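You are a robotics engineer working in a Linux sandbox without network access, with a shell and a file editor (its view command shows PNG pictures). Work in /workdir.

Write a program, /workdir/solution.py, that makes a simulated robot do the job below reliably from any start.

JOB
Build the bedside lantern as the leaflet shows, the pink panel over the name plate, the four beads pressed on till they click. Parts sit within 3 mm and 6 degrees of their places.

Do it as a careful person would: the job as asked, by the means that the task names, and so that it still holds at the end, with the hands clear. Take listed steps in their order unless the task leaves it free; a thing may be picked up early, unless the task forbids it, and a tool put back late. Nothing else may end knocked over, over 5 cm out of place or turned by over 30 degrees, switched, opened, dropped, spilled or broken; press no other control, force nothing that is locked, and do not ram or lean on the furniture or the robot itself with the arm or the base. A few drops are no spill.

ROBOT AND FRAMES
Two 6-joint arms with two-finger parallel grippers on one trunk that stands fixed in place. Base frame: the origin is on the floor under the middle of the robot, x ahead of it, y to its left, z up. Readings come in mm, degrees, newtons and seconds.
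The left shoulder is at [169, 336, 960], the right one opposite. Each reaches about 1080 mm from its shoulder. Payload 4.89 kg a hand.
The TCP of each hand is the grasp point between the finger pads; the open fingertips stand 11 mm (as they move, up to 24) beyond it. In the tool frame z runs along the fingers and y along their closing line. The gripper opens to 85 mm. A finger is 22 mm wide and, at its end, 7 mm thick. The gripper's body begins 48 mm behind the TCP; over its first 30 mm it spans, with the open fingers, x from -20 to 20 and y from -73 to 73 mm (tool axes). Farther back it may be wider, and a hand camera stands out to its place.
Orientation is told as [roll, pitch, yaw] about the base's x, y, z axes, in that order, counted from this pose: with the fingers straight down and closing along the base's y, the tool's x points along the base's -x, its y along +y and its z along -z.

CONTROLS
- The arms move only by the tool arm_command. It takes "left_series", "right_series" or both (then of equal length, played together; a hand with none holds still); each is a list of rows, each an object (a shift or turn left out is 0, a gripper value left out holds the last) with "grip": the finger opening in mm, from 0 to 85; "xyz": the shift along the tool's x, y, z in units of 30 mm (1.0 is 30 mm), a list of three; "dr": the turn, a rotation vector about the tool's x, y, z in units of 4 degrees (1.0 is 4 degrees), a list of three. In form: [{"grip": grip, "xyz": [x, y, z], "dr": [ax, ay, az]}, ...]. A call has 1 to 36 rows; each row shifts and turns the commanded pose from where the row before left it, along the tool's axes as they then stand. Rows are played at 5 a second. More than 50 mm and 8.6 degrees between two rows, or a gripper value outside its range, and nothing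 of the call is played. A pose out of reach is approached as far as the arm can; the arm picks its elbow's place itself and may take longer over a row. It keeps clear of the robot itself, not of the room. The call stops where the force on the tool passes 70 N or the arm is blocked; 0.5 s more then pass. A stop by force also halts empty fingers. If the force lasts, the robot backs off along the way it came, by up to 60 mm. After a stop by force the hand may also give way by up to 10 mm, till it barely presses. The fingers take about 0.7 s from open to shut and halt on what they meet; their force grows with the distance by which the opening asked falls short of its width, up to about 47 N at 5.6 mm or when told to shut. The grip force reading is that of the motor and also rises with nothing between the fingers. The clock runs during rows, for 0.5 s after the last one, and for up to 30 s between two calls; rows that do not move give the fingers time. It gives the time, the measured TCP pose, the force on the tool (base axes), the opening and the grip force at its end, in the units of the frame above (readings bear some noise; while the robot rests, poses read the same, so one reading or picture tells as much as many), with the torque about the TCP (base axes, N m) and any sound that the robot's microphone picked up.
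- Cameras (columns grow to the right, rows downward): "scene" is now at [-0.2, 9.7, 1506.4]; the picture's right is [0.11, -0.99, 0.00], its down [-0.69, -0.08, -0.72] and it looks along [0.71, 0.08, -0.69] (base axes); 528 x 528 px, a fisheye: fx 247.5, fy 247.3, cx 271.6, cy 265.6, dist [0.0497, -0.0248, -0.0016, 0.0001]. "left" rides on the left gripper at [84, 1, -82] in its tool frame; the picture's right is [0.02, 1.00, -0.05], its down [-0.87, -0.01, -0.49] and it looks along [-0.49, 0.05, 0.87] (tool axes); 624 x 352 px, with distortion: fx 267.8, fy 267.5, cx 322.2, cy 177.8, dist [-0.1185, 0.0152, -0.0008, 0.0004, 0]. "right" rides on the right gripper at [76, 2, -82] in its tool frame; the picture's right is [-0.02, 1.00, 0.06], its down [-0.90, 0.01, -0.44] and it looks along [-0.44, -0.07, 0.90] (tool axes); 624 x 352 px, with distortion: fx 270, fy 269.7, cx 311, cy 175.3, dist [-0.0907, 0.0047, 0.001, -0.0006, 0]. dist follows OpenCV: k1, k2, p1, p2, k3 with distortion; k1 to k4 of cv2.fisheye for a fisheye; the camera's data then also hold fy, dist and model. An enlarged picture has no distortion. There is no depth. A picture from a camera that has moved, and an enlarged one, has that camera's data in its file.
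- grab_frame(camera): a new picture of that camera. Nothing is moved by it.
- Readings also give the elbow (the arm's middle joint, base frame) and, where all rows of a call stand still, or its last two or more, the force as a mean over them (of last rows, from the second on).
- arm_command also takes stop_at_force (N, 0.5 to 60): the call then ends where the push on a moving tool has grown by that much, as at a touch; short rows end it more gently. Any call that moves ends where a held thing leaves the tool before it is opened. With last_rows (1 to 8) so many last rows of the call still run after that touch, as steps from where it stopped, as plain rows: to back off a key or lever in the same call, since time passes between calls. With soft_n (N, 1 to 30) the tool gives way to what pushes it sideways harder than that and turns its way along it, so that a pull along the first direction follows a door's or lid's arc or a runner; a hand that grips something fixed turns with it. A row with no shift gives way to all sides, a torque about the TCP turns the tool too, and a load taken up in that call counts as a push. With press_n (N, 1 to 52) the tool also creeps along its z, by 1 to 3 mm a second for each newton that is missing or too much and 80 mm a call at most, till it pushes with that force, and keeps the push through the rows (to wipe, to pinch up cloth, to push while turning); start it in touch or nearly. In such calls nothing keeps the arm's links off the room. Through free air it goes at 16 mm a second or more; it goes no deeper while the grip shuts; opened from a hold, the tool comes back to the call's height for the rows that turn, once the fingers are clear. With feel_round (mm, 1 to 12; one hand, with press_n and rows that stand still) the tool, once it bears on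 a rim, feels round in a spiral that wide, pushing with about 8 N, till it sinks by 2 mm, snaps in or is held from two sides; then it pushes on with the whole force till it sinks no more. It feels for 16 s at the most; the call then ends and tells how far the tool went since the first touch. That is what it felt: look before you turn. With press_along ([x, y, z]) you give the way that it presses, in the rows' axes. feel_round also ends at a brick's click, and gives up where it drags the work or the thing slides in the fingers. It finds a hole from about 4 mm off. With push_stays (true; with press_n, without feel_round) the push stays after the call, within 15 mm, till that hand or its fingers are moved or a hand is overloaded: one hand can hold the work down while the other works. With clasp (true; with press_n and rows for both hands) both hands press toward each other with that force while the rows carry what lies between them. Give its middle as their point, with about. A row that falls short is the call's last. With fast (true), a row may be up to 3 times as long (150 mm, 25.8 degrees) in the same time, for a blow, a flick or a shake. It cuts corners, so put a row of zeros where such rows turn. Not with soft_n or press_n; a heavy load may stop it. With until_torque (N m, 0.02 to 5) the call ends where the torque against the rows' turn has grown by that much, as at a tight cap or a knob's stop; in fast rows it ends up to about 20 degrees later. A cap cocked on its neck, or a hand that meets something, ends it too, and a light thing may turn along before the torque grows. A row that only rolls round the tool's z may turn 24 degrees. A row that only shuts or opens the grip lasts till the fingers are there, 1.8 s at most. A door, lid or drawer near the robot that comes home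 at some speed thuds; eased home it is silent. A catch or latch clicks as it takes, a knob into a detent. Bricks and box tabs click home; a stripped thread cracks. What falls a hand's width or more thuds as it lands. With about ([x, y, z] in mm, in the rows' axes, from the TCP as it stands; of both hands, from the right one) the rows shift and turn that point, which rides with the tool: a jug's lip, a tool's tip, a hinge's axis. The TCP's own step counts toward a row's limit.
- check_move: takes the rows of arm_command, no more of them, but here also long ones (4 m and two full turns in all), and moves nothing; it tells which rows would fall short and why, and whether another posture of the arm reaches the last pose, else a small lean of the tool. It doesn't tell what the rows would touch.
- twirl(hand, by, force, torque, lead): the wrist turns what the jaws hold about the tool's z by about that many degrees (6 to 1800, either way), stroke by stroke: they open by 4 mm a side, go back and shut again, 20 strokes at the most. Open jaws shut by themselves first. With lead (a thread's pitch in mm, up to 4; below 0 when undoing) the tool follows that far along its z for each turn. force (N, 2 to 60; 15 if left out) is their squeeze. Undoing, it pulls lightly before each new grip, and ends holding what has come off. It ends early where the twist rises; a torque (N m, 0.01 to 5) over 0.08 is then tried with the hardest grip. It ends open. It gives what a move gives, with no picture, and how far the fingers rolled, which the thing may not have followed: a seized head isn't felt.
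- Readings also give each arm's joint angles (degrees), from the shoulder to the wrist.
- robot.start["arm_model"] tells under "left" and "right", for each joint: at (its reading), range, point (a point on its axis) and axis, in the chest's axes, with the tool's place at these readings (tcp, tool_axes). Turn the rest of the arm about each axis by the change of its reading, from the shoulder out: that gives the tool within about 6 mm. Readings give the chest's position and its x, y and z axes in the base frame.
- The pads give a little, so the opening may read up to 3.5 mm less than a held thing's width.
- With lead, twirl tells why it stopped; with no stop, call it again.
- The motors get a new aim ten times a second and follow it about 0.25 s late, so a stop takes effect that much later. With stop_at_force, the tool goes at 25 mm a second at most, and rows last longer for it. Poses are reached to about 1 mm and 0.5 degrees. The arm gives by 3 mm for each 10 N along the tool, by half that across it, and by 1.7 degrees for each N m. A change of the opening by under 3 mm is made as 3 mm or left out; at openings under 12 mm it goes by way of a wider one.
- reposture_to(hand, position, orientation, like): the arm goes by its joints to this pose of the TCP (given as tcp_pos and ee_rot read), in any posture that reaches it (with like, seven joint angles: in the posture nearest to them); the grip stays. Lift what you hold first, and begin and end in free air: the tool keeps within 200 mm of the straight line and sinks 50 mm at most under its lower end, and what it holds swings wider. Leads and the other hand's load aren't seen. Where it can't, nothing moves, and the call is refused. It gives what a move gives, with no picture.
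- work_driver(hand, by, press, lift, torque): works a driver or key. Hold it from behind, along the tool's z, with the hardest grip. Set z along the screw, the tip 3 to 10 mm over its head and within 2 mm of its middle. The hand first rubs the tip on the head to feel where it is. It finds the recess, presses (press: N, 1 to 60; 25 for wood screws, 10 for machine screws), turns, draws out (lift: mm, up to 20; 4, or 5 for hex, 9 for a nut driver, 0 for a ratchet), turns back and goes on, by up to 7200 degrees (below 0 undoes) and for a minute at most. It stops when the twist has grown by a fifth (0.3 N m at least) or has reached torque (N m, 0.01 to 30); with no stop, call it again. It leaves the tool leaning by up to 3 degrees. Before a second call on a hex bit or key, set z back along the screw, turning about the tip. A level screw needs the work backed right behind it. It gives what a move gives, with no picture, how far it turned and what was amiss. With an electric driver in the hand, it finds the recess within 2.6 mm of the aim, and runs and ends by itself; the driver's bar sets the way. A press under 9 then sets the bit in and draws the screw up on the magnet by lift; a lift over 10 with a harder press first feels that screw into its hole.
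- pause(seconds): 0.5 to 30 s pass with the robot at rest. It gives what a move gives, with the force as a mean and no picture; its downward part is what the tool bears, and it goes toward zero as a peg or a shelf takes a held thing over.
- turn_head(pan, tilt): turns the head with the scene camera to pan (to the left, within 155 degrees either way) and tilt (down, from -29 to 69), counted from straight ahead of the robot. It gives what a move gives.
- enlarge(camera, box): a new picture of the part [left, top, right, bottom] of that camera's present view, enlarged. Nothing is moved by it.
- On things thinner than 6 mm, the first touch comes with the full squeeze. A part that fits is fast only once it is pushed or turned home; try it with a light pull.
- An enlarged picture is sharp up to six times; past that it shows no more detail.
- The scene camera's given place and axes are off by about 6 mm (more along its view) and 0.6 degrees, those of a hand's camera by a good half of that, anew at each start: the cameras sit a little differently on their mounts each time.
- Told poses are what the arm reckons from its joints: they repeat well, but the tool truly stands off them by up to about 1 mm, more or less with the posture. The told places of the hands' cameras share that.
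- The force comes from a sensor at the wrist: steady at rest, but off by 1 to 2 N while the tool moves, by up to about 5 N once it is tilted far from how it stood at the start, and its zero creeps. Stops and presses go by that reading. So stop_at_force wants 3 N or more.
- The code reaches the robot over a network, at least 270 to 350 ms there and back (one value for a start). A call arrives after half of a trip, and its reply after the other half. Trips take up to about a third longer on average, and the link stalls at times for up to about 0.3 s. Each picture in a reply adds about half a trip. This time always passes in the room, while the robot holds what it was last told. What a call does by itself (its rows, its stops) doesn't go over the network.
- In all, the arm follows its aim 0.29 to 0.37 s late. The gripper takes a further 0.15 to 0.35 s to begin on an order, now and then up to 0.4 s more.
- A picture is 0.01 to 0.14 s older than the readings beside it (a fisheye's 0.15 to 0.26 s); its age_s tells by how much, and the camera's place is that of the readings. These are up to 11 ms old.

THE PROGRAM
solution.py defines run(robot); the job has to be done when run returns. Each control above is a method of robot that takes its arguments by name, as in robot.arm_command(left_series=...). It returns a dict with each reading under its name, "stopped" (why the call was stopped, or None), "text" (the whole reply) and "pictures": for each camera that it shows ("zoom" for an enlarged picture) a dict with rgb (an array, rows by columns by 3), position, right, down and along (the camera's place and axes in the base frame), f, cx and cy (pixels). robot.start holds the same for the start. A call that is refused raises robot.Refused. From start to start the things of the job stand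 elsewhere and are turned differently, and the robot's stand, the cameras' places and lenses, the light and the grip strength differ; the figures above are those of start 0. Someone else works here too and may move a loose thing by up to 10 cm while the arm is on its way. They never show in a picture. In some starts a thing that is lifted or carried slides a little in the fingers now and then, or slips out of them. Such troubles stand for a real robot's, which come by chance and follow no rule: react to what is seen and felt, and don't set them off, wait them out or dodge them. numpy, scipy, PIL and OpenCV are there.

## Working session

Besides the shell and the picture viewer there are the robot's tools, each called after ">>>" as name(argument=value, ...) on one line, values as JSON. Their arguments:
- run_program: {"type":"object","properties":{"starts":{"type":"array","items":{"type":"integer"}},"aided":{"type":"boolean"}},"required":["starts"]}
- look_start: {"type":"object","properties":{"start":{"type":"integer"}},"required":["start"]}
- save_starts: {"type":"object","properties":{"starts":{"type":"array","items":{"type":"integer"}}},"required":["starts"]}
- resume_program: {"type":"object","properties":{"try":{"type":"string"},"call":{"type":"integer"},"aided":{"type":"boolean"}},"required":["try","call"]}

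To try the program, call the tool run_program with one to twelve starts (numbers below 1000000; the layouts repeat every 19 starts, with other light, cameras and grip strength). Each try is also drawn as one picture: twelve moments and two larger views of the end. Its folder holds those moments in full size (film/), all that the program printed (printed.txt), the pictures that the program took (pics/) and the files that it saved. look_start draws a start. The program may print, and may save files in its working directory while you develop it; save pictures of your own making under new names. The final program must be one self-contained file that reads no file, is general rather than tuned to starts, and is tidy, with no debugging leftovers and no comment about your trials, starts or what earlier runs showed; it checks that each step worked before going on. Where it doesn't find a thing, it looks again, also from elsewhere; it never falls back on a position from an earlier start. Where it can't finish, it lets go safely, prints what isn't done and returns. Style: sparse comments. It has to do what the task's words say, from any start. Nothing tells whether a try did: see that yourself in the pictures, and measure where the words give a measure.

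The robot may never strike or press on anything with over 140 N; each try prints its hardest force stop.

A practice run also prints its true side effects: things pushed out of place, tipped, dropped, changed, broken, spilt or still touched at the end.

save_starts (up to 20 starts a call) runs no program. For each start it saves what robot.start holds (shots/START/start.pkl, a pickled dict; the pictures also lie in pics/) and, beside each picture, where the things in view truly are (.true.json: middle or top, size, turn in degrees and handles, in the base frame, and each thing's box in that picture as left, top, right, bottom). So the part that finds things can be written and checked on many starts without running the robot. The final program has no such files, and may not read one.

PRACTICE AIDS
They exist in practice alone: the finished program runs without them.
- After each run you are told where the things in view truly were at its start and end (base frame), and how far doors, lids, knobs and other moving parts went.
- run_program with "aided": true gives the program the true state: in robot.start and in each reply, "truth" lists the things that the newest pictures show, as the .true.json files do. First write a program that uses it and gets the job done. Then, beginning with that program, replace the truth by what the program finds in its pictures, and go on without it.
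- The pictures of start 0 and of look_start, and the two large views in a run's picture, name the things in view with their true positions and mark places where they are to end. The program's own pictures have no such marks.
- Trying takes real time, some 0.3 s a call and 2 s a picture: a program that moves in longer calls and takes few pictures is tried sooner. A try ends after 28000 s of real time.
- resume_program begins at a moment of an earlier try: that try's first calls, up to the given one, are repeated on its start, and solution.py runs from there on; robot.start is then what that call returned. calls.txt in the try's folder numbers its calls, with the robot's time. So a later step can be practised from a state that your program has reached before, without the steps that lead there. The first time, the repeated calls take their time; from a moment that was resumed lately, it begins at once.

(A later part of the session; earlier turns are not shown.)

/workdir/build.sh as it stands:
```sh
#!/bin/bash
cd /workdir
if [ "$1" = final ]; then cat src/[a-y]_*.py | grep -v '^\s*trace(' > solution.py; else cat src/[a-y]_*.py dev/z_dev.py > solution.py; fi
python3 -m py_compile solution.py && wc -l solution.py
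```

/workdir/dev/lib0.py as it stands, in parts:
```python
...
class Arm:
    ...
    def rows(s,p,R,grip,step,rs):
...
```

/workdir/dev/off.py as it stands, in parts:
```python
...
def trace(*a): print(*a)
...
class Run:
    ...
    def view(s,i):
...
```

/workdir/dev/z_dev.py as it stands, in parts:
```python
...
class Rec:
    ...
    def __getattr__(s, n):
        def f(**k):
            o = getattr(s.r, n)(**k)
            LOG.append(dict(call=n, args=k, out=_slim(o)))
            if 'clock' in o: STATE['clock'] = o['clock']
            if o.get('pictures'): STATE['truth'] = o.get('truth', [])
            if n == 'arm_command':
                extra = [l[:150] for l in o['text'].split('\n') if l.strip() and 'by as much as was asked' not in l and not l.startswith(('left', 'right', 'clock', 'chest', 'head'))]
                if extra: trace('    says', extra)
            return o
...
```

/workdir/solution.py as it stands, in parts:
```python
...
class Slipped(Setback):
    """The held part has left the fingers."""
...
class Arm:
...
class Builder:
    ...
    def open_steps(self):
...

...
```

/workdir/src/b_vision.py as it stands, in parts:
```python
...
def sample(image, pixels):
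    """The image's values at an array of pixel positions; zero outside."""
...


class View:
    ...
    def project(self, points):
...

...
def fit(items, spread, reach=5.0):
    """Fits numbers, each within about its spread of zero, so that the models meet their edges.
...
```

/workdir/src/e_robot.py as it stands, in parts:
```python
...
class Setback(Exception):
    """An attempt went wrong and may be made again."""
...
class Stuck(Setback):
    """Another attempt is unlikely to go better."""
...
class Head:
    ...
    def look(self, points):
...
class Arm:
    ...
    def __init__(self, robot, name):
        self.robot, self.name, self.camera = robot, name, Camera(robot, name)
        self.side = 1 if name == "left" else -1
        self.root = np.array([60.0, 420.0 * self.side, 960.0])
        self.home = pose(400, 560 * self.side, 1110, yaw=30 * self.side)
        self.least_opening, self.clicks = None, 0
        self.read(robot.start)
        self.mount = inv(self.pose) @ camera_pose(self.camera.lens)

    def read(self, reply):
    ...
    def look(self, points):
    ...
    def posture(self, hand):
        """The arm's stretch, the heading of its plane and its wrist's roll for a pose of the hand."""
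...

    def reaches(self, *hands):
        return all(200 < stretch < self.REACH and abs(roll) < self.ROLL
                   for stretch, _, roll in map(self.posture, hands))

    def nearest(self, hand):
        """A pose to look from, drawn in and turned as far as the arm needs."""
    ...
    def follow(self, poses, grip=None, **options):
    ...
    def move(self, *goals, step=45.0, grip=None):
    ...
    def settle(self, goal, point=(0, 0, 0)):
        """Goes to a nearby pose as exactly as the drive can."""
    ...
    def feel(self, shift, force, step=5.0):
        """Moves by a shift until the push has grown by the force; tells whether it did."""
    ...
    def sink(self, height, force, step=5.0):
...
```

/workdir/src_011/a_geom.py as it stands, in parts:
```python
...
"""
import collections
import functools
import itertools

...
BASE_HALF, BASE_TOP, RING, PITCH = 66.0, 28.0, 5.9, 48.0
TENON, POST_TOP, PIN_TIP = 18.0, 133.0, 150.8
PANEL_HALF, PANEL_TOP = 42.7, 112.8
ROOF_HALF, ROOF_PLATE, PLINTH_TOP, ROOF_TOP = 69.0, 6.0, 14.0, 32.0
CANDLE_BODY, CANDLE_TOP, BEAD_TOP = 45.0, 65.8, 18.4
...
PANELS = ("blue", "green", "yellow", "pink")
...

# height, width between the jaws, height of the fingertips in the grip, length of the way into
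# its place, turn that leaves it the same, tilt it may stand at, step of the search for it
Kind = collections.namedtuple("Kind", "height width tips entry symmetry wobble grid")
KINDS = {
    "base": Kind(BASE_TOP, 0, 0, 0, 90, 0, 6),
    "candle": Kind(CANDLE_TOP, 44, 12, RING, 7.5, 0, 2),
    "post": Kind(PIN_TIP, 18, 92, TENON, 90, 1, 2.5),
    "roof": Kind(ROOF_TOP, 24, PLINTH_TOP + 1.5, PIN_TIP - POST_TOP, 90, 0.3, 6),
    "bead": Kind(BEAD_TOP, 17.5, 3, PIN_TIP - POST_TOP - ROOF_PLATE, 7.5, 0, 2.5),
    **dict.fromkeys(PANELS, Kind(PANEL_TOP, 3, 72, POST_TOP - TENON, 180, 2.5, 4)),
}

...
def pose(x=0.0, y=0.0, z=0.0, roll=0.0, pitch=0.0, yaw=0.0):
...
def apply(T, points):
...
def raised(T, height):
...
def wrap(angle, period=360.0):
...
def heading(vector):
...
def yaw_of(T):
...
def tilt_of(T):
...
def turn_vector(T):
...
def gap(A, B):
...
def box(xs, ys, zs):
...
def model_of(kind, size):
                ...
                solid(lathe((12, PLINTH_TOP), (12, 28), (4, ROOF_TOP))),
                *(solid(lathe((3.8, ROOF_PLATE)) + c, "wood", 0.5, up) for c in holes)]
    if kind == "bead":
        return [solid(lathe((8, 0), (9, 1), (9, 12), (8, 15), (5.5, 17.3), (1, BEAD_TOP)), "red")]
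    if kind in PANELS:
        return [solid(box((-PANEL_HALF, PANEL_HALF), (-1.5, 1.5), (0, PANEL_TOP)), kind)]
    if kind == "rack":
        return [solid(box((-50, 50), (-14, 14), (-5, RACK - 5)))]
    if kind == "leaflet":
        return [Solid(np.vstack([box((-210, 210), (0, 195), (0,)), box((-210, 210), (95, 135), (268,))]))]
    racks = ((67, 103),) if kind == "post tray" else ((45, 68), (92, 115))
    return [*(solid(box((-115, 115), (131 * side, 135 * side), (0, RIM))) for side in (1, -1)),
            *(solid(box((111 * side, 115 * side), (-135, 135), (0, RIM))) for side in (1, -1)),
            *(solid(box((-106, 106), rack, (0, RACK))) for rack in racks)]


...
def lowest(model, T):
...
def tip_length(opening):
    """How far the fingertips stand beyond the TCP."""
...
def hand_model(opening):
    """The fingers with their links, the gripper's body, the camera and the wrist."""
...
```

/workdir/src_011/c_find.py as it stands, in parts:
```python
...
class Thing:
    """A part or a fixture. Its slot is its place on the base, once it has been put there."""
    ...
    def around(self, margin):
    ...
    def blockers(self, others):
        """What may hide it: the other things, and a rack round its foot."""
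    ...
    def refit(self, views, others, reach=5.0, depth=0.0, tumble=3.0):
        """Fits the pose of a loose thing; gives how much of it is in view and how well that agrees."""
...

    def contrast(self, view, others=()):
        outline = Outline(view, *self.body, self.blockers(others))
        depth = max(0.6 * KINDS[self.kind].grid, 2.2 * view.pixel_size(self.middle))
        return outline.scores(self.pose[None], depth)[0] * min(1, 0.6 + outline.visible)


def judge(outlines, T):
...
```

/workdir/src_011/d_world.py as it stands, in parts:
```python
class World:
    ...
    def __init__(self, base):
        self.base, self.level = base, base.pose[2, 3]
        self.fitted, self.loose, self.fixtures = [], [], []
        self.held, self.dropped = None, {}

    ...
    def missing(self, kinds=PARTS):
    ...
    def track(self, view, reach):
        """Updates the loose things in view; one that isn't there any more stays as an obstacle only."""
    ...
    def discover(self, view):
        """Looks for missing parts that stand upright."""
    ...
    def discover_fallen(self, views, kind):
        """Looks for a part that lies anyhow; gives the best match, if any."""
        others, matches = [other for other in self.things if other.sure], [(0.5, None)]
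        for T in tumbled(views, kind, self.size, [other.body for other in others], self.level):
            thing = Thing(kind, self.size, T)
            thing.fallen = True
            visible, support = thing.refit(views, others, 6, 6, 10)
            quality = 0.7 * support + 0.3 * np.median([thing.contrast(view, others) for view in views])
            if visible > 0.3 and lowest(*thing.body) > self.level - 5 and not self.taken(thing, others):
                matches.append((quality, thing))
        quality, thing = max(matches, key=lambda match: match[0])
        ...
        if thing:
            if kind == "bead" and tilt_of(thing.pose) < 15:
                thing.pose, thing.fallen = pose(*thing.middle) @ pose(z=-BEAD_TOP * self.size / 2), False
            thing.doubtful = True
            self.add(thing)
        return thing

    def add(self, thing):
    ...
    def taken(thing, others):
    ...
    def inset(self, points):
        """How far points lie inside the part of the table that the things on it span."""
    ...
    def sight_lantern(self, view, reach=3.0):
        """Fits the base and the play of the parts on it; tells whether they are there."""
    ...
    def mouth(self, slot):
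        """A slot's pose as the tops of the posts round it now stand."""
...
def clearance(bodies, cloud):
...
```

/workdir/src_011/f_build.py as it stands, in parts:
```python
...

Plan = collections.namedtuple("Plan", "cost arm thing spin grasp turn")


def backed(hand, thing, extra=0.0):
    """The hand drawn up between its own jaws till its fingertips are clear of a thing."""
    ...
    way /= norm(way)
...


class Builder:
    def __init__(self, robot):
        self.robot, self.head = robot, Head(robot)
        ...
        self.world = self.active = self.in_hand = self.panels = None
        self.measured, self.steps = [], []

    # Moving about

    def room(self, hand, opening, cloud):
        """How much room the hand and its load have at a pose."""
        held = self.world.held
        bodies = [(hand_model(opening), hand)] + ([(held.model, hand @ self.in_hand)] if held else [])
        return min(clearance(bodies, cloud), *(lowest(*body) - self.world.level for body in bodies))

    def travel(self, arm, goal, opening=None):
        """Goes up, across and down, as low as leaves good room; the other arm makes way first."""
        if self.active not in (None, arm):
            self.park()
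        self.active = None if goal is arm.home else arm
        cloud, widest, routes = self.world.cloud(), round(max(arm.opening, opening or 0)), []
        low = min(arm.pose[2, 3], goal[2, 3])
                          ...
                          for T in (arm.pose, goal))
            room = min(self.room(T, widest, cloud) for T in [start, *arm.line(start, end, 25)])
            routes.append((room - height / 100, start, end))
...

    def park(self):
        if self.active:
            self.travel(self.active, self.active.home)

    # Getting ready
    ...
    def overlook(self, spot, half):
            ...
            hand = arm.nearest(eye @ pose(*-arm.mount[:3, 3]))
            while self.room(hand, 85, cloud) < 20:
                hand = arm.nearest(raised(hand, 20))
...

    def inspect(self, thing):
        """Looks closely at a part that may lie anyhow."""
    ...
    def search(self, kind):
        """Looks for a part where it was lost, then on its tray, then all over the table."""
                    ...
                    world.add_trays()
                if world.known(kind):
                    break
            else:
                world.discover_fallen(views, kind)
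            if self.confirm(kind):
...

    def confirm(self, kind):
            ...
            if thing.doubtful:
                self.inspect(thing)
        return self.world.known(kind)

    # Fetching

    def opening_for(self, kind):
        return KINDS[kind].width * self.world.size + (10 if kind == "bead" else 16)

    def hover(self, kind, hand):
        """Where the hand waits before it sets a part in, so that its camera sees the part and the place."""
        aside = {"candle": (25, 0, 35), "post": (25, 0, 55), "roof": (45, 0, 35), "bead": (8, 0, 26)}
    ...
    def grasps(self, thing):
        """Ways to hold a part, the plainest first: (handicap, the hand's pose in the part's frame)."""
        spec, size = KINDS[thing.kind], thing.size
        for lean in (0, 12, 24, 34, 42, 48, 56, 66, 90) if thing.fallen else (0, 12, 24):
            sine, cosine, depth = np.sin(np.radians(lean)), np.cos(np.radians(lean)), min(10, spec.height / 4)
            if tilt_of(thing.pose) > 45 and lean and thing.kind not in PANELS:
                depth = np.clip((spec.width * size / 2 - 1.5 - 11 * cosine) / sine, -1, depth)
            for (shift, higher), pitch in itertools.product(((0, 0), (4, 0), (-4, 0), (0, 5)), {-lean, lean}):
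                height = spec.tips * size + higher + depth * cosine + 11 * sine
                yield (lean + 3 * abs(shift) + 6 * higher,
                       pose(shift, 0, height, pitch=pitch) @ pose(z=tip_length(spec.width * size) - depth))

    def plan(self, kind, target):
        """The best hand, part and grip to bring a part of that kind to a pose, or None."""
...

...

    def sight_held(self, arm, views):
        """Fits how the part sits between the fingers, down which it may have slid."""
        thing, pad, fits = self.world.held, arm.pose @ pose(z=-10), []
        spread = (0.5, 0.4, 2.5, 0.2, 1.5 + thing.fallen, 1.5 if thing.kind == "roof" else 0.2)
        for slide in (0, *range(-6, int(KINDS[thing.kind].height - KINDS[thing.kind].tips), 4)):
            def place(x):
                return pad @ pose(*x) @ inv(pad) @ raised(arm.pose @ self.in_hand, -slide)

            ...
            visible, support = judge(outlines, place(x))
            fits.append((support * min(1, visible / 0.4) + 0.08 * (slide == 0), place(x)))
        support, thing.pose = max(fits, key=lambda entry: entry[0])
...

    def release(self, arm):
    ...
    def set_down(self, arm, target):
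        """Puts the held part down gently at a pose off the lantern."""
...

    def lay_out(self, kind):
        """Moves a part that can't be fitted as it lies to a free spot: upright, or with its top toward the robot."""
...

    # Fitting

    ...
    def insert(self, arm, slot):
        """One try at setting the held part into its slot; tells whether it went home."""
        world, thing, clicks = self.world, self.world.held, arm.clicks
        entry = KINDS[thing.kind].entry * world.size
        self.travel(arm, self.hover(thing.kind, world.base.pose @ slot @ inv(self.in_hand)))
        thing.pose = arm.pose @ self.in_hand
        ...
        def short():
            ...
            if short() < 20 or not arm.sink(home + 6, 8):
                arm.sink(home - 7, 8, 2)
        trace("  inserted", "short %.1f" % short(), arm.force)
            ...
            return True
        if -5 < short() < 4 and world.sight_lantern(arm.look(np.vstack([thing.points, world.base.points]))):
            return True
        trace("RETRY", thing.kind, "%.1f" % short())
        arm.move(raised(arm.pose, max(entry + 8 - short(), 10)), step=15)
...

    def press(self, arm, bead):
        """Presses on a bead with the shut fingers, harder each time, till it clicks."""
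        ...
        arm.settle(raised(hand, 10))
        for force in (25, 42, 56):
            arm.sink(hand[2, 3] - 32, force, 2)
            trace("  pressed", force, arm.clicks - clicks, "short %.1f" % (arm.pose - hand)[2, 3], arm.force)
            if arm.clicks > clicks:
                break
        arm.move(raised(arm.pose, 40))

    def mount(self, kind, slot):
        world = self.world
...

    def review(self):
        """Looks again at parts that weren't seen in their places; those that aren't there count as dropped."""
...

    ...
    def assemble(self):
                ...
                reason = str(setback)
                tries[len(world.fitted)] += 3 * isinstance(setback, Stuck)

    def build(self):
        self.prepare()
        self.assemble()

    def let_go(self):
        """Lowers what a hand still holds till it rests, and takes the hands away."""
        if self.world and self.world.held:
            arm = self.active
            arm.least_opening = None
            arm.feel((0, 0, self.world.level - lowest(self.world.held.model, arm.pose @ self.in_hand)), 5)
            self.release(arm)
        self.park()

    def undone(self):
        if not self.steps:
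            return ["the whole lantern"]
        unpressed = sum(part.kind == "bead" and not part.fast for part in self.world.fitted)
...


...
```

View /workdir/m.jpg

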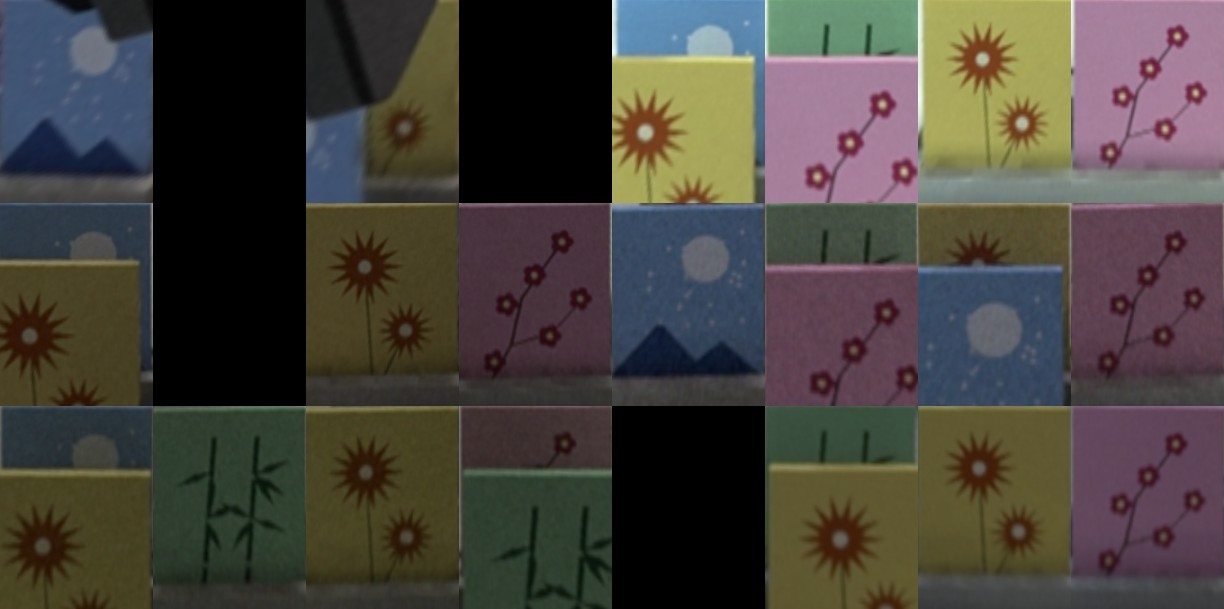

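```bash
cd /workdir && python3 - <<'E'
import re
def sub(p,a,b,n=1):
    s=open(p).read(); assert s.count(a)>=1,(p,a); assert n!=1 or s.count(a)==1,(p,a,s.count(a)); open(p,'w').write(s.replace(a,b))
A,B,C,D,R,F=['src/%s.py'%n for n in('a_geom','b_vision','c_find','d_world','e_robot','f_build')]
sub(A,"import collections\n","import collections\nimport contextlib\n")
sub(A,'''# height, width between the jaws, height of the fingertips in the grip, length of the way into
# its place, turn that leaves it the same, tilt it may stand at, step of the search for it
Kind = collections.namedtuple("Kind", "height width tips entry symmetry wobble grid")
KINDS = {
    "base": Kind(BASE_TOP, 0, 0, 0, 90, 0, 6),
    "candle": Kind(CANDLE_TOP, 44, 12, RING, 7.5, 0, 2),
    "post": Kind(PIN_TIP, 18, 92, TENON, 90, 1, 2.5),
    "roof": Kind(ROOF_TOP, 24, PLINTH_TOP + 1.5, PIN_TIP - POST_TOP, 90, 0.3, 6),
    "bead": Kind(BEAD_TOP, 17.5, 3, PIN_TIP - POST_TOP - ROOF_PLATE, 7.5, 0, 2.5),
    **dict.fromkeys(PANELS, Kind(PANEL_TOP, 3, 72, POST_TOP - TENON, 180, 2.5, 4)),
''','''# height, width between the jaws, height of the fingertips in the grip, length of the way into its place,
# leeway in the felt end of that way, turn that leaves it the same, tilt it may stand at, step of the search
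Kind = collections.namedtuple("Kind", "height width tips entry leeway symmetry wobble grid")
KINDS = {
    "base": Kind(BASE_TOP, 0, 0, 0, 0, 90, 0, 6),
    "candle": Kind(CANDLE_TOP, 44, 12, RING, 4, 7.5, 0, 2),
    "post": Kind(PIN_TIP, 18, 92, TENON, 7, 90, 1, 2.5),
    "roof": Kind(ROOF_TOP, 24, PLINTH_TOP + 1.5, PIN_TIP - POST_TOP, 4, 90, 0.3, 6),
    "bead": Kind(BEAD_TOP, 17.5, 3, PIN_TIP - POST_TOP - ROOF_PLATE, 4, 7.5, 0, 2.5),
    **dict.fromkeys(PANELS, Kind(PANEL_TOP, 3, 74, POST_TOP - TENON, 12, 180, 2.5, 4)),
''')
sub(A,'''    if kind == "leaflet":
''','''    if kind == "hand":
        return hand_model(0)
    if kind == "leaflet":
''')
sub(C,'''    def contrast(self, view, others=()):
''','''    def rim(self, quarter):
        """The middle of a panel's edge in its own frame, with z pointing outward; quarter 0 is its top."""
        half = (PANEL_TOP / 2, PANEL_HALF)[quarter % 2] * self.size
        return pose(z=PANEL_TOP * self.size / 2, pitch=90 * quarter) @ pose(z=half)

    def artwork(self, view):
        """The middle of a panel's picture on the face in view, without the shading."""
        face = np.sign(apply(inv(self.pose), view.eye)[1])
        grid = box(np.linspace(-36, 36, 48) * face, (1.5 * face,), np.linspace(22, PANEL_TOP - 22, 48))
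        shade = np.log(sample(view.rgb, view.project(apply(self.pose, grid * self.size))).mean(1) + 10)
        fine, coarse = (cv2.GaussianBlur(shade.reshape(48, 48), (0, 0), blur) for blur in (1, 6))
        return np.clip(fine - coarse, -0.2, 0.2).ravel()

    def contrast(self, view, others=()):
''')
sub(D,"self.held, self.dropped = None, {}","self.held, self.dropped, self.artwork = None, {}, {}")
sub(D,'''            thing.doubtful = True
            self.add(thing)
''','''            if kind in self.artwork:
                seen = sum(thing.artwork(view) for view in views)
                trace("  artwork", seen @ self.artwork[kind], seen[::-1] @ self.artwork[kind])
                if (seen[::-1] - seen) @ self.artwork[kind] > 0:
                    thing.pose = thing.pose @ thing.rim(0) @ pose(pitch=180)
            thing.doubtful, self.dropped[kind] = True, thing.middle
            self.add(thing)
''')
sub(R,"self.least_opening, self.clicks = None, 0","self.least_opening, self.clicks, self.stays = None, 0, False")
sub(R,'''    def reaches(self, *hands):
''','''    def links(self, hand):
        """Points along the wrist and the forearm, seen from above."""
        chain = np.array([(0, 0, 0), (-100, 0, 0), (-100, 127, 0), (-200, 127, 0), (-300, 127, 0)])
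        return apply(pose(*apply(hand, (0, 0, 242)), yaw=self.posture(hand)[1]), chain * (1, self.side, 1))[:, :2]

    def reaches(self, *hands):
''')
sub(F,'"cost arm thing spin grasp turn")','"cost arm thing spin grasp")\nTipping = collections.namedtuple("Tipping", "cost key arm path in_hand stop")\nTIPPING_GAP = 36.0')
sub(F,'''class Builder:
''','''def tipping_path(panel, quarter, way, spin):
    """Poses of the open hand that tip a lying panel up about its far edge, and how it then holds it.

    A raised edge is scooped up on one pad, or wedged onto it against a stop. One that lies flat is
    rubbed up by a finger's back against a stop, and let fall onto the other finger.
    """
    edge, pivot = panel.pose @ panel.rim(quarter), panel.pose @ panel.rim(quarter + 2) @ pose(pitch=180)
    pivot = pivot @ pose(yaw=180 * (pivot[2, 1] < 0))
    slope, pad, back = heading(pivot[2, 1:3]), -TIPPING_GAP / 2, TIPPING_GAP / 2 + 7.4
    # the panel's slope, the hand's lean, the push along the panel, where across and how far up the fingers meet it
    stages = {
        "scoop": [(slope, 45, -10, pad, 9), (slope, 45, 0, pad, 9), (40, 45, 2, pad, 12)],
        "wedge": [(slope, 12, -6, pad, 5), (slope, 12, 0, pad, 5), (slope, 12, 3, pad, 5),
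                  (slope + 5, 14, 3, pad, 5), (max(slope + 8, 15), 45, 3, pad, 5)],
        "rub": [(slope, 2, -6, back, 0), (slope, 2, 0, back, 0), (slope, 2, 3.5, back, 0), (5, 2, 3.5, back, 0),
                (30, 35, 3.5, back, 0), (70, 45, 3, back, 0), (70, 45, -5, back, 0)],
    }[way] + [(45, 45, 0, pad, 26), (45, 45, 0, 0, 28)]
    steps = np.vstack([stages[:2], *(np.linspace(a, b, 8)[1:] for a, b in zip(stages[1:], stages[2:]))])
    path = [pivot @ pose(roll=slope - rise) @ pose(z=gap(edge, pivot) - push, roll=rise + lean - 90)
            @ pose(0, -across, tip_length(TIPPING_GAP) - depth, yaw=spin) for rise, lean, push, across, depth in steps]
    return pivot @ pose(roll=slope), path, inv(path[-1]) @ pivot @ pose(roll=slope - 45) @ inv(pivot) @ panel.pose


class Builder:
''')
sub(F,'''        self.measured, self.steps = [], []
''','''        self.measured, self.steps, self.tipped = [], [], collections.Counter()
''')
sub(F,'''    def room(self, hand, opening, cloud):
        """How much room the hand and its load have at a pose."""
        held = self.world.held
''','''    def other(self, arm):
        return self.arms[arm is self.arms[0]]

    def room(self, arm, hand, opening, cloud):
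        """How much room the hand and its load have at a pose."""
        held = arm.least_opening and self.world.held
''')
sub(F,'''        if self.active not in (None, arm):
            self.park()
        self.active = None if goal is arm.home else arm
''','''        if goal is not arm.home:
            self.park(self.other(arm))
            self.active = arm
''')
sub(F,"self.room(T, widest, cloud)","self.room(arm, T, widest, cloud)")
sub(F,"self.room(hand, 85, cloud)","self.room(arm, hand, 85, cloud)")
sub(F,'''    def park(self):
        if self.active:
            self.travel(self.active, self.active.home)
''','''    def park(self, *arms):
        for arm in arms or self.arms:
            if gap(arm.pose, arm.home) > 20 and not arm.stays:
                self.travel(arm, arm.home)

    @contextlib.contextmanager
    def staying(self, arm):
        """Leaves an arm where it is, as an obstacle, while the other one works."""
        hand, arm.stays = Thing("hand", 1.0, arm.pose), True
        self.world.fixtures.append(hand)
        try:
            yield
        finally:
            self.world.fixtures.remove(hand)
            arm.stays = False
''')
sub(F,'''                if world.known(kind):
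                    break
            else:
''','''                if self.at_hand(kind):
                    break
            else:
''')
sub(F,'''                self.inspect(thing)
        return self.world.known(kind)
''','''                self.inspect(thing)
        return self.at_hand(kind)

    def at_hand(self, kind):
        """The parts of a kind that may be taken next; one that was dropped has to come first."""
        known = self.world.known(kind)
        if kind in self.world.dropped and self.world.missing([kind]):
            return []
        return [thing for thing in known if thing.fallen] or known
''')
sub(F,'''        spec, size = KINDS[thing.kind], thing.size
        for lean in (0, 12, 24, 34, 42, 48, 56, 66, 90) if thing.fallen else (0, 12, 24):
''','''        spec, size = KINDS[thing.kind], thing.size
        if thing.fallen and thing.kind in PANELS:
            for lean, shift, quarter in itertools.product((0, 22, -22), (0, 18, -18), range(4)):
                yield (abs(lean) + abs(shift) + abs(wrap(quarter, 4)) * 10,
                       thing.rim(quarter) @ pose(shift, 0, -14, pitch=lean) @ pose(z=tip_length(3) - 10))
            return
        for lean in (0, 12, 24, 34, 42, 48, 56, 66, 90) if thing.fallen else (0, 12, 24):
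''')
sub(F," > 45 and lean and thing.kind not in PANELS:"," > 45 and lean:")
s=open(F).read()
a=s.index("    def plan(self, kind, target):"); b=s.index("    def sight_held(")
s=s[:a]+'''    def effort(self, arm, hand, higher, opening, cloud):
        """How awkward a pose of the hand is, reached from a higher one; infinite if it can't be taken."""
        fingers, floor = hand_model(opening), self.world.floor(hand[:3, 3])
        if tilt_of(hand) > 64 or not arm.reaches(hand, higher) or lowest(fingers, hand) < floor - 1:
            return np.inf
        room = min(clearance([(fingers, hand)], cloud[norm(cloud[:, :2] - hand[:2, 3], axis=1) < 300]),
                   lowest(fingers[4:], hand) - floor)
        stretch, _, roll = arm.posture(higher)
        return (40 * np.clip(1 - room / 12, 0, 2) ** 2 + 200 * (room < 0.5) + abs(roll) / 40
                + max(0, stretch - 770) / 4 + tilt_of(hand) ** 2 / 100) if room > -3 else np.inf

    def best_turn(self, arm, kind, target, grasp, cloud):
        """The least effort of setting a part down at a pose, and its turn about its own axis for that."""
        efforts = [self.effort(arm, hand, self.hover(kind, hand), self.opening_for(kind), cloud)
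                   + 12 * (kind == "post" and apply(inv(hand), self.world.base.pose[:3, 3])[0] > 0)
                   for hand in target @ spins_of(kind) @ grasp]
        return min(efforts), spins_of(kind)[np.argmin(efforts)]

    def plan(self, kind, target=None):
        """The best hand, part and grip to take a part of that kind and bring it to a pose, or None."""
        spins, plans = spins_of(kind), []
        for thing in self.at_hand(kind):
            cloud, own = self.world.cloud(thing), []
            for (handicap, grasp), arm in itertools.product(self.grasps(thing), self.measured):
                if arm is self.measured[0] and own and min(plan.cost for plan in own) < 50 + handicap:
                    break
                taking = [self.effort(arm, hand, backed(hand, thing), self.opening_for(kind), cloud)
                          for hand in thing.pose @ spins @ grasp]
                cost = handicap + min(taking) + norm(thing.middle - arm.root) / 15 - 35
                if cost < np.inf and target is not None:
                    cost += self.best_turn(arm, kind, target, grasp, cloud)[0]
                own.append(Plan(cost, arm, thing, spins[np.argmin(taking)], grasp))
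            plans += [plan for plan in own if plan.cost < np.inf]
        return min(plans, key=lambda plan: plan.cost, default=None)

    def take(self, plan):
        """Looks at the part twice on the way down and grips it."""
        world, (_, arm, thing, spin, grasp) = self.world, plan
        hand, flat = thing.pose @ spin @ grasp, thing.kind in PANELS
        trace("fetch", thing.kind, arm.name, "cost %.0f" % plan.cost, thing.pose[:3, 3], "yaw %.0f lean %.0f/%.0f" % (yaw_of(hand), tilt_of(hand), turn_vector(grasp)[1]))
        aside = (100 if flat else 22) * np.sign(hand[:3, 1] @ (arm.root + (0, 0, 2000) - hand[:3, 3]))
        self.travel(arm, arm.nearest(backed(hand, thing, 70) @ pose(y=aside)), self.opening_for(thing.kind))
        views = [arm.look(thing.around(50))]
        world.track(views[0], 8)
        world.discover(views[0])
        if not thing.sure or thing not in world.loose:
            raise Setback("it isn't where it was seen")
        self.travel(arm, backed(thing.pose @ spin @ grasp, thing))
        views.append(arm.look(thing.around(12)))
        thing.refit(views, world.things, 4, 1.5)
        _, support = thing.refit(views if flat else views[1:], world.things, 1, 0, 0.5)
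        trace("  seen", thing.pose[:3, 3], turn_vector(pose(yaw=-yaw_of(thing.pose)) @ thing.pose), "%.2f" % support, check=thing)
        if support < 0.45:
            thing.sure = False
            raise Setback("it isn't where it was seen")
        if flat and not thing.fallen:
            world.artwork.setdefault(thing.kind, thing.artwork(views[0]))
        hand = thing.pose @ spin @ grasp
        arm.settle(backed(hand, thing))
        if arm.feel((hand - arm.pose)[:3, 3], 5):
            if gap(arm.pose, hand) > 3.5:
                arm.move(backed(hand, thing))
                thing.doubtful = thing.fallen
                raise Setback("the fingers met something")
            arm.move(raised(arm.pose, 1.5))
        in_hand = inv(grasp)
        in_hand[[0, 2], 3] = (inv(arm.pose) @ thing.pose)[[0, 2], 3]
        self.grip(arm, thing, in_hand)

    def grip(self, arm, thing, in_hand):
        opening, width = arm.opening, KINDS[thing.kind].width * thing.size
        arm.grip(0)
        if not max(width - 4, 1.2) < arm.opening < width + 2:
            trace("  opening", arm.opening)
            arm.grip(opening)
            arm.move(backed(arm.pose, thing))
            thing.sure = False
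            raise Setback("the grip missed")
        self.world.loose.remove(thing)
        self.world.held, self.in_hand, thing.pose = thing, in_hand, arm.pose @ in_hand
        arm.least_opening = min(arm.opening, width) / 2

    def fetch(self, plan):
        self.take(plan)
        lift = plan.thing.pose[:3, 2] if tilt_of(plan.thing.pose) < 15 else np.array([0, 0, 1])
        plan.arm.move(pose(*(30 * lift)) @ plan.arm.pose, step=15)

'''+s[b:]
open(F,'w').write(s)
sub(F,'''def backed(hand''','''def spins_of(kind):
    return [pose(yaw=spin) for spin in np.arange(0, 360, max(KINDS[kind].symmetry, 15))]


def backed(hand''')
sub(F,'''1.5 if thing.kind == "roof" else 0.2)
''','''1.5 if thing.kind == "roof" else 0.2)
        if thing.kind in PANELS:
            spread = (0.4 + thing.fallen, 0.4, 2.5, 0.2, 0.4, 0.2)
''')
sub(F,"+ 0.08 * (slide == 0)","+ 0.1 * (slide == 0)")
s=open(F).read()
a=s.index("    def lay_out(self, kind):"); b=s.index("    # Fitting")
s=s[:a]+'''    def aside(self, thing, rest):
        """A pose for a part on a free spot of the table."""
        world, model = self.world, Thing(thing.kind, thing.size, rest)
        spots = box(np.arange(420, 900, 20), np.arange(-400, 401, 20), (world.level,))
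        room = np.minimum(KDTree(world.cloud(thing)[:, :2]).query(spots[:, :2])[0], world.inset(spots))
        spot = spots[np.argmax(np.minimum(room, 90) - spots[:, 0] / 10)]
        return pose(*(spot - model.middle)[:2], world.floor(spot) - lowest(*model.body)) @ rest

    def lay_out(self, thing):
        """Moves a part that can't be fitted as it lies to a free spot: upright, or with its top toward the robot."""
        kind = thing.kind
        for rest in [pose()] * (kind in ("candle", "bead", "roof")) + [pose(pitch=-90)] * (kind in ("candle", "bead", "post")):
            target = self.aside(thing, rest)
            plan = self.plan(kind, target)
            if plan:
                self.fetch(plan)
                _, turn = self.best_turn(plan.arm, kind, target, plan.grasp, self.world.cloud())
                return self.set_down(plan.arm, target @ turn)
        raise Stuck("it can't be taken as it lies")

    # Picking up a fallen panel

    def plan_tipping(self, panel):
        """The best way to tip a panel up, with the pose of the other hand as its stop if need be, or None."""
        world, cloud, options = self.world, self.world.cloud(panel), []
        for quarter, way, spin, arm in itertools.product(range(4), ("scoop", "wedge", "rub"), (0, 180), self.arms):
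            pivot, path, in_hand = tipping_path(panel, quarter, way, spin)
            far, near = (point[2] - world.floor(point) for point in (pivot[:3, 3], (panel.pose @ panel.rim(quarter))[:3, 3]))
            if max(far, near) > 4.5 if way == "rub" else not -4 < near - far < 55:
                continue
            key = (way, round(heading(pivot[:3, 2]) / 45))
            cost = (max(self.effort(arm, T, raised(T, 60), TIPPING_GAP, cloud) for T in [raised(path[0], 2), *path[15::7]])
                    + 2 * far + 100 * abs(pivot[2, 0]) + 10 * abs(wrap(quarter, 4)) + 60 * self.tipped[key])
            stop = None
            if way != "scoop" and cost < np.inf:
                effort, stop = self.plan_stop(self.other(arm), pivot, path, cloud)
                cost += effort + 3 * max(0, -world.inset(pivot[:3, 3]))
            options.append(Tipping(cost, key, arm, path, in_hand, stop))
        return min((option for option in options if option.cost < np.inf), key=lambda option: option.cost, default=None)

    def plan_stop(self, helper, pivot, path, cloud):
        """The least effort and the pose for shut fingers at the far edge, clear of the tipping hand."""
        hands = [pivot @ pose(z=-10, roll=-90 - lean) @ pose(pitch=pitch) @ pose(z=tip_length(0), yaw=spin)
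                 for lean in (8, 20, 32, 44) for pitch in (0, 20, -20, 40, -40) for spin in (0, 180)]
        hands = [raised(hand, pivot[2, 3] + 1 - lowest(hand_model(0), hand)) for hand in hands]
        links = KDTree(np.vstack([self.other(helper).links(T) for T in path[1::7]]))
        for effort, hand in sorted(((self.effort(helper, T, raised(T, 60), 0, cloud), T) for T in hands), key=lambda entry: entry[0]):
            if effort < np.inf and links.query(helper.links(hand))[0].min() > 150:
                if clearance([(hand_model(TIPPING_GAP), T) for T in path[1::7]], Thing("hand", 1.0, hand).cloud) > 15:
                    return effort, hand
        return np.inf, None

    def tip_up(self, panel, tipping):
        """Tips a lying panel up between the fingers and grips it."""
        _, key, arm, path, in_hand, stop = tipping
        helper = self.other(arm)
        trace("TIP UP", key, arm.name, "cost %.0f" % tipping.cost, stop is not None and round(tilt_of(stop)))
        self.tipped[key] += 1
        panel.doubtful = True
        with contextlib.ExitStack() as stack:
            if stop is not None:
                self.travel(helper, raised(stop, 30), 0)
                helper.sink(stop[2, 3] - 20, 4, 3)
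                stack.enter_context(self.staying(helper))
            self.travel(arm, raised(path[0], 30), TIPPING_GAP)
            arm.sink(path[0][2, 3] - 5 * (key[0] == "rub"), 4, 2)
            inward = (path[1] - path[0])[:3, 3]
            met = arm.feel(inward * (1 if stop is None else 5), 6, 2)
            shift = pose(*(arm.pose - path[1])[:3, 3])
            trace("  met", met, shift[:3, 3], arm.force)
            if met == (stop is None) or not arm.follow([shift @ T for T in path[2:]], stop_at_force=25):
                arm.move(pose(*-inward) @ arm.pose, pose(*-inward) @ arm.pose @ pose(z=40), step=15)
                raise Setback("it can't be tipped up")
            self.grip(arm, panel, in_hand)
        if stop is not None:
            helper.move(raised(pose(*(3 * inward)) @ helper.pose, 10))
        arm.move(arm.nearest(raised(arm.pose @ pose(z=15), 30)), step=15)

    def turn_over(self, arm):
        """Passes a panel from hand to hand, an edge further each time, till it's held by its top; gives that arm."""
        world, panel = self.world, self.world.held
        meeting = np.array([world.base.pose[0, 3] - 60, 0, world.level + 310])
        for _ in range(5):
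            taker, angle = self.other(arm), heading(self.in_hand[2, [2, 0]])
            toward = angle - np.copysign(90, angle)
            quarter = round(toward / 90)
            grasp = panel.rim(quarter) @ pose(z=-18, pitch=wrap(toward, 90)) @ pose(z=tip_length(3) - 10)
            hand = min((pose(roll=-45 * arm.side) @ pose(yaw=yaw) for yaw in (90, -90)),
                       key=lambda T: tilt_of(T @ self.in_hand @ grasp))
            panel.pose = hand @ self.in_hand
            grasp = grasp @ pose(yaw=180 * ((panel.pose @ grasp)[2, 0] < 0))
            self.travel(arm, pose(*(meeting - panel.middle)) @ hand)
            with self.staying(arm):
                if not self.sight_face(arm, grasp):
                    continue
                if abs(angle) < 45:
                    return arm
                world.loose.append(panel)
                try:
                    panel.sure = True
                    self.take(Plan(0, taker, panel, np.eye(4), grasp))
                except Setback:
                    trace("HANDOVER FAILED")
                    world.loose = [thing for thing in world.loose if thing.kind != panel.kind]
                    continue
            arm.grip(self.opening_for(panel.kind))
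            arm.move(arm.pose @ pose(z=70))
            arm = taker
        raise Stuck("it can't be turned the right way up")

    def sight_face(self, arm, grasp):
        """Fits how a panel sits in one hand with the other hand's camera; tells whether it could."""
        panel, start = self.world.held, arm.pose @ self.in_hand
        panel.pose, looker = start, self.other(arm)
        hand = min((start @ grasp @ pose(roll=roll) @ pose(z=110) for roll in (35, -35)), key=lambda T: T[0, 3])
        self.travel(looker, looker.nearest(hand), 85)

        def place(x):
            return arm.pose @ pose(*x[:3], pitch=x[3]) @ self.in_hand

        items = [(looker.look(panel.around(30)), panel.model, place, panel.blockers(self.world.things))]
        x, outlines = fit(items, (12, 0.5, 12, 10), 25)
        _, support = judge(outlines, place(x))
        if support > 0.6:
            panel.pose = place(x)
            self.in_hand = inv(arm.pose) @ panel.pose
        trace("  face", x, "%.2f" % support, check=panel)
        return support > 0.6

    def pick_up(self, panel):
        plan = self.plan(panel.kind)
        tipping = None if plan and plan.cost < 200 else self.plan_tipping(panel)
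        if tipping and not (plan and plan.cost < tipping.cost):
            self.tip_up(panel, tipping)
        elif plan:
            self.fetch(plan)
        else:
            raise Stuck("it can't be taken as it lies")
        return self.turn_over(self.active)

'''+s[b:]
a=s.index("    def mount(self, kind, slot):"); b=s.index("    def review(self):")
s=s[:a]+'''    def bring(self, kind, slot):
        """Fetches a part and sets it into its slot; gives the part, or None if it had to be laid out first."""
        world, first = self.world, self.at_hand(kind)[0]
        if kind in PANELS and first.fallen:
            arm = self.pick_up(first)
        else:
            plan = self.plan(kind, world.base.pose @ slot)
            if plan is None:
                return self.lay_out(first)
            self.fetch(plan)
            arm, self.origins[kind] = plan.arm, plan.thing.pose
        thing, grasp, clicks = world.held, inv(self.in_hand), arm.clicks
        _, turn = self.best_turn(arm, kind, world.base.pose @ slot, grasp, world.cloud())
        if not any(self.insert(arm, slot @ turn) for _ in range(4)):
            effort, turn = self.best_turn(arm, kind, self.origins.get(kind, pose()), grasp, world.cloud())
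            if effort < np.inf:
                self.set_down(arm, self.origins[kind] @ turn)
            raise Setback("it doesn't go into its place")
        thing.fast = arm.clicks > clicks
        self.release(arm)
        return thing

    def mount(self, kind, slot):
        world = self.world
        if not self.confirm(kind):
            self.search(kind)
        meant = Thing(kind, world.size, world.base.pose @ slot)
        thing = min(world.known(kind), key=lambda part: norm(part.middle - meant.middle))
        if norm(thing.middle - meant.middle) < 3 and tilt_of(thing.pose) < 4:
            world.loose.remove(thing)
        else:
            thing = self.bring(kind, slot)
            if thing is None:
                return
        arm, thing.slot, thing.pose, thing.fallen = self.active, slot, world.mouth(slot), False
        world.fitted.append(thing)
        if kind == "bead" and not thing.fast:
            self.press(arm, thing)
        if kind in PANELS:
            self.travel(arm, arm.nearest(pose(*2 * (thing.pose - world.base.pose)[:2, 3]) @ arm.pose))
        world.sight_lantern(arm.look(thing.around(40)))
        trace("  placed", (inv(world.base.pose @ slot) @ thing.pose)[:3, 3], "tilt %.1f" % tilt_of(thing.pose), check=thing)

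'''+s[b:]
a=s.index("    def let_go(self):"); b=s.index("    def undone(self):")
s=s[:a]+'''    def let_go(self):
        """Lays what a hand still holds on a free spot, and takes the hands away."""
        for arm in self.arms:
            if arm.least_opening:
                thing = self.world.held
                thing.fallen = True
                with contextlib.suppress(Slipped):
                    self.set_down(arm, self.aside(thing, arm.pose @ self.in_hand))
                self.world.held, self.world.dropped[thing.kind] = None, arm.pose[:3, 3]
        self.park()

'''+s[b:]
open(F,'w').write(s)
sub(F,"self.measured, self.steps, self.tipped = [], [], collections.Counter()","self.measured, self.steps, self.origins, self.tipped = [], [], {}, collections.Counter()")
sub(F,'''            if arm.clicks > clicks:
                break
''','''            bead.fast = arm.clicks > clicks
            if bead.fast:
                break
''')
sub(F,"for force in (25, 42, 56):","for force in (25, 42, 56, 60):")
sub(F,'''        entry = KINDS[thing.kind].entry * world.size
''','''        entry, leeway = KINDS[thing.kind].entry * world.size, KINDS[thing.kind].leeway
''')
sub(F,"arm.sink(home - 7, 8, 2)","arm.sink(home - leeway - 3, 8, 2)")
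sub(F,'''        if -5 < short() < 4 and world.sight_lantern(arm.look(np.vstack([thing.points, world.base.points]))):
            return True
''','''        if -leeway - 1 < short() < leeway:
            if world.fitted or world.sight_lantern(arm.look(np.vstack([thing.points, world.base.points]))):
                return True
''')
sub(F,'''                tries[len(world.fitted)] += 3 * isinstance(setback, Stuck)
''','''                tries[len(world.fitted)] += 3 * isinstance(setback, Stuck)
                if world.held:
                    self.let_go()
''')
E
./build.sh
```

```text
1951 solution.py
```

```bash
cd /workdir && cat > dev/t20.py <<'E'
exec(open('/workdir/dev/off.py').read())
def trace(*a,**k): pass
class FR:
    def __init__(s,R): 
        s.start=dict(R.L[0]['out']); s.start['pictures']={c:dict(p,rgb=np.zeros((352,624,3))) for c,p in s.start['pictures'].items()}
rng=np.random.default_rng(1)
for d in ('011_start67','011_start68','011_start72','011_start57'):
    R=Run(d); i=max(R.files) if d!='011_start57' else 243; b=Builder(FR(R)); b.world=W=R.world(i); W.held=None; b.measured=b.arms
    fl=[t for t in W.loose if t.fallen]
    print(d,W.base.pose[:3,3],W.size,[(t.kind,t.pose[:2,3]) for t in W.fixtures])
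    tests=fl[:1]
    while len(tests)<7:
        T=pose(W.base.pose[0,3]+rng.uniform(-200,150),rng.uniform(-150,150),W.level+1.5,yaw=rng.uniform(0,360))@pose(roll=90)@pose(z=-56)
        t=Thing('pink',W.size,T); t.fallen=True
        if clearance([t.body],W.cloud())>3: tests.append(t)
    for t in tests:
        t0=time.process_time(); p=b.plan_tipping(t)
        print('  ',t.middle,'z',t.pose[:3,2],p and ('%.0f'%p.cost,p.key,p.arm.name,p.stop is not None and round(tilt_of(p.stop)),round(heading(p.in_hand[2,[2,0]]))),'%.1fs'%(time.process_time()-t0))
E
python3 dev/t20.py
```

```text
011_start67 [656.89 117.97 730.53] 1.050189612527945 [('leaflet', array([885.59, 217.23])), ('post tray', array([ 707.44, -199.46])), ('panel tray', array([589.57, 379.12]))]
   [465.77  79.19 732.03] z [-0.24  0.97  0.  ] ('97', ('rub', -4), 'right', 49, 90) 5.5s
   [792.64  70.56 732.03] z [-0.26  0.97  0.  ] ('279', ('rub', -2), 'right', 28, 180) 1.3s
   [471.57  11.7  732.03] z [0.25 0.97 0.  ] ('55', ('rub', 4), 'left', 32, 90) 6.1s
   [476.13  40.46 732.03] z [-0.8 -0.6  0. ] ('39', ('rub', -3), 'right', 28, 0) 4.5s
   [505.71  97.2  732.03] z [-0.91  0.41  0.  ] ('49', ('rub', -3), 'right', 37, 90) 5.2s
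   [463.89  49.22 732.03] z [-0.49 -0.87  0.  ] ('43', ('rub', -3), 'right', 20, 0) 4.7s
   [517.42 -36.14 732.03] z [0.91 0.41 0.  ] ('52', ('rub', 3), 'left', 37, 90) 4.3s
011_start68 [672.41 -93.82 750.53] 0.9281034917919417 [('leaflet', array([946.28, -96.37])), ('post tray', array([ 606.04, -426.38])), ('panel tray', array([724.22, 116.14]))]
   [472.72 -74.47 752.03] z [0.48 0.88 0.  ] ('156', ('rub', 3), 'left', 57, 90) 4.3s
   [506.99  37.28 752.03] z [0.68 0.73 0.  ] ('145', ('rub', 3), 'left', 57, 90) 5.2s
   [817.41 -77.19 752.03] z [1.   0.04 0.  ] ('66', ('rub', 2), 'left', 32, 90) 1.8s
   [501.67 -72.36 752.03] z [-1.   -0.08  0.  ] ('43', ('rub', -4), 'right', 41, 0) 4.7s
   [507.25 -89.8  752.03] z [0.98 0.21 0.  ] ('63', ('rub', -4), 'right', 41, 180) 4.5s
   [534.52 -31.84 752.03] z [ 0.99 -0.11  0.  ] ('70', ('rub', 2), 'left', 32, 90) 4.3s
   [825.04 -69.23 752.03] z [-0.81 -0.58  0.  ] None 1.0s
011_start72 [743.51  21.9  745.87] 1.0373414254812845 [('leaflet', array([929.37,  19.94])), ('post tray', array([ 620.99, -297.61])), ('panel tray', array([612.44, 277.56]))]
   [587.22 -80.93 747.37] z [-0.38  0.92  0.  ] ('29', ('rub', 2), 'left', 20, 0) 5.2s
   [553.14 -92.82 747.37] z [-0.89  0.46  0.  ] ('31', ('rub', 3), 'left', 20, 0) 5.2s
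   [561.94 -98.45 747.37] z [ 0.93 -0.36  0.  ] ('31', ('rub', 0), 'right', 20, 0) 3.2s
   [586.23 -44.01 747.37] z [ 0.55 -0.83  0.  ] ('30', ('rub', -1), 'right', 20, 0) 5.1s
   [ 834.07 -133.54  747.37] z [ 0.55 -0.83  0.  ] ('539', ('rub', -3), 'right', 49, -90) 1.1s
   [584.49 -12.32 747.37] z [ 0.55 -0.84  0.  ] ('30', ('rub', -1), 'right', 20, 0) 5.4s
   [562.13 -32.   747.37] z [-0.37  0.93  0.  ] ('29', ('rub', 2), 'left', 20, 0) 5.5s
011_start57 [764.29   8.74 738.22] 1.0632373182146038 [('leaflet', array([1072.11,   47.48])), ('post tray', array([ 876.23, -230.12])), ('panel tray', array([817.64, 283.27]))]
   [ 590.99 -135.3   739.72] z [ 0.97 -0.24  0.  ] ('176', ('rub', 4), 'left', 20, 180) 3.5s
   [612.59 141.16 739.72] z [ 0.02 -1.    0.  ] ('205', ('rub', -2), 'right', 20, 0) 3.5s
   [ 582.48 -132.95  739.72] z [ 0.48 -0.88  0.  ] ('245', ('rub', -3), 'left', 49, -90) 3.9s
   [913.67 -26.98 739.72] z [0.95 0.31 0.  ] None 0.6s
   [596.18 -90.96 739.72] z [-0.05 -1.    0.  ] ('170', ('rub', 4), 'left', 37, -90) 2.8s
   [603.73 -34.46 739.72] z [ 0.76 -0.65  0.  ] ('137', ('rub', 3), 'left', 20, 180) 2.6s
   [625.9  122.48 739.72] z [ 0.83 -0.55  0.  ] ('141', ('rub', -3), 'right', 49, -90) 2.8s
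```

```bash
cd /workdir && cat > dev/y_drop.py <<'E'
# Practice harness only: the program itself opens the fingers during a carry, to exercise the pick-up code.
_insert = Builder.insert
def insert(self, arm, slot):
    th = self.world.held; done = STATE.setdefault('dropped', [])
    rng = STATE.setdefault('rng', np.random.default_rng(int(abs(self.robot.start['left_tcp_pos'][0]) * 10 + self.world.size * 1e5)))
    if th.kind in DROP and (th.kind, len(self.world.fitted)) not in done:
        done.append((th.kind, len(self.world.fitted)))
        def play(rows, **o):
            k = int(rng.integers(2, min(len(rows), 32))); rows = (rows + [{}] * 4)[:k + 4]; rows[k] = dict(rows[k], grip=float(arm.opening + 14))
            arm.least_opening = None; Arm.play(arm, rows); del arm.play
            raise Slipped('practice drop')
        arm.play = play
    return _insert(self, arm, slot)
Builder.insert = insert
_assemble = Builder.assemble
def assemble(self):
    self.steps = [s for s in self.steps if s[0] not in SKIP]
    while self.open_steps():
        try: _assemble(self)
        except Setback as e:
            trace('GAVE UP', e); s = self.open_steps()[0]; self.steps = [x for x in self.steps if x[0] != s[0] or any(p.slot is x[1] for p in self.world.fitted)]
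            if s[0] in ('post', 'roof'): return
Builder.assemble = assemble
E
cat > build.sh <<'E'
#!/bin/bash
cd /workdir
if [ "$1" = final ]; then cat src/[a-y]_*.py | grep -v '^\s*trace(' > solution.py; else cat src/[a-y]_*.py dev/z_dev.py > solution.py; fi
if [ "$1" = drop ]; then (echo "DROP=$2; SKIP=$3"; cat dev/y_drop.py) >> solution.py; fi
python3 -m py_compile solution.py && wc -l solution.py
E
sed -i "s/ and 'by as much as was asked' not in l/ and 'by as much as was asked' not in l and 'stops so far' not in l/" dev/z_dev.py
./build.sh drop PANELS "('roof','bead')"
```

```text
1975 solution.py
```

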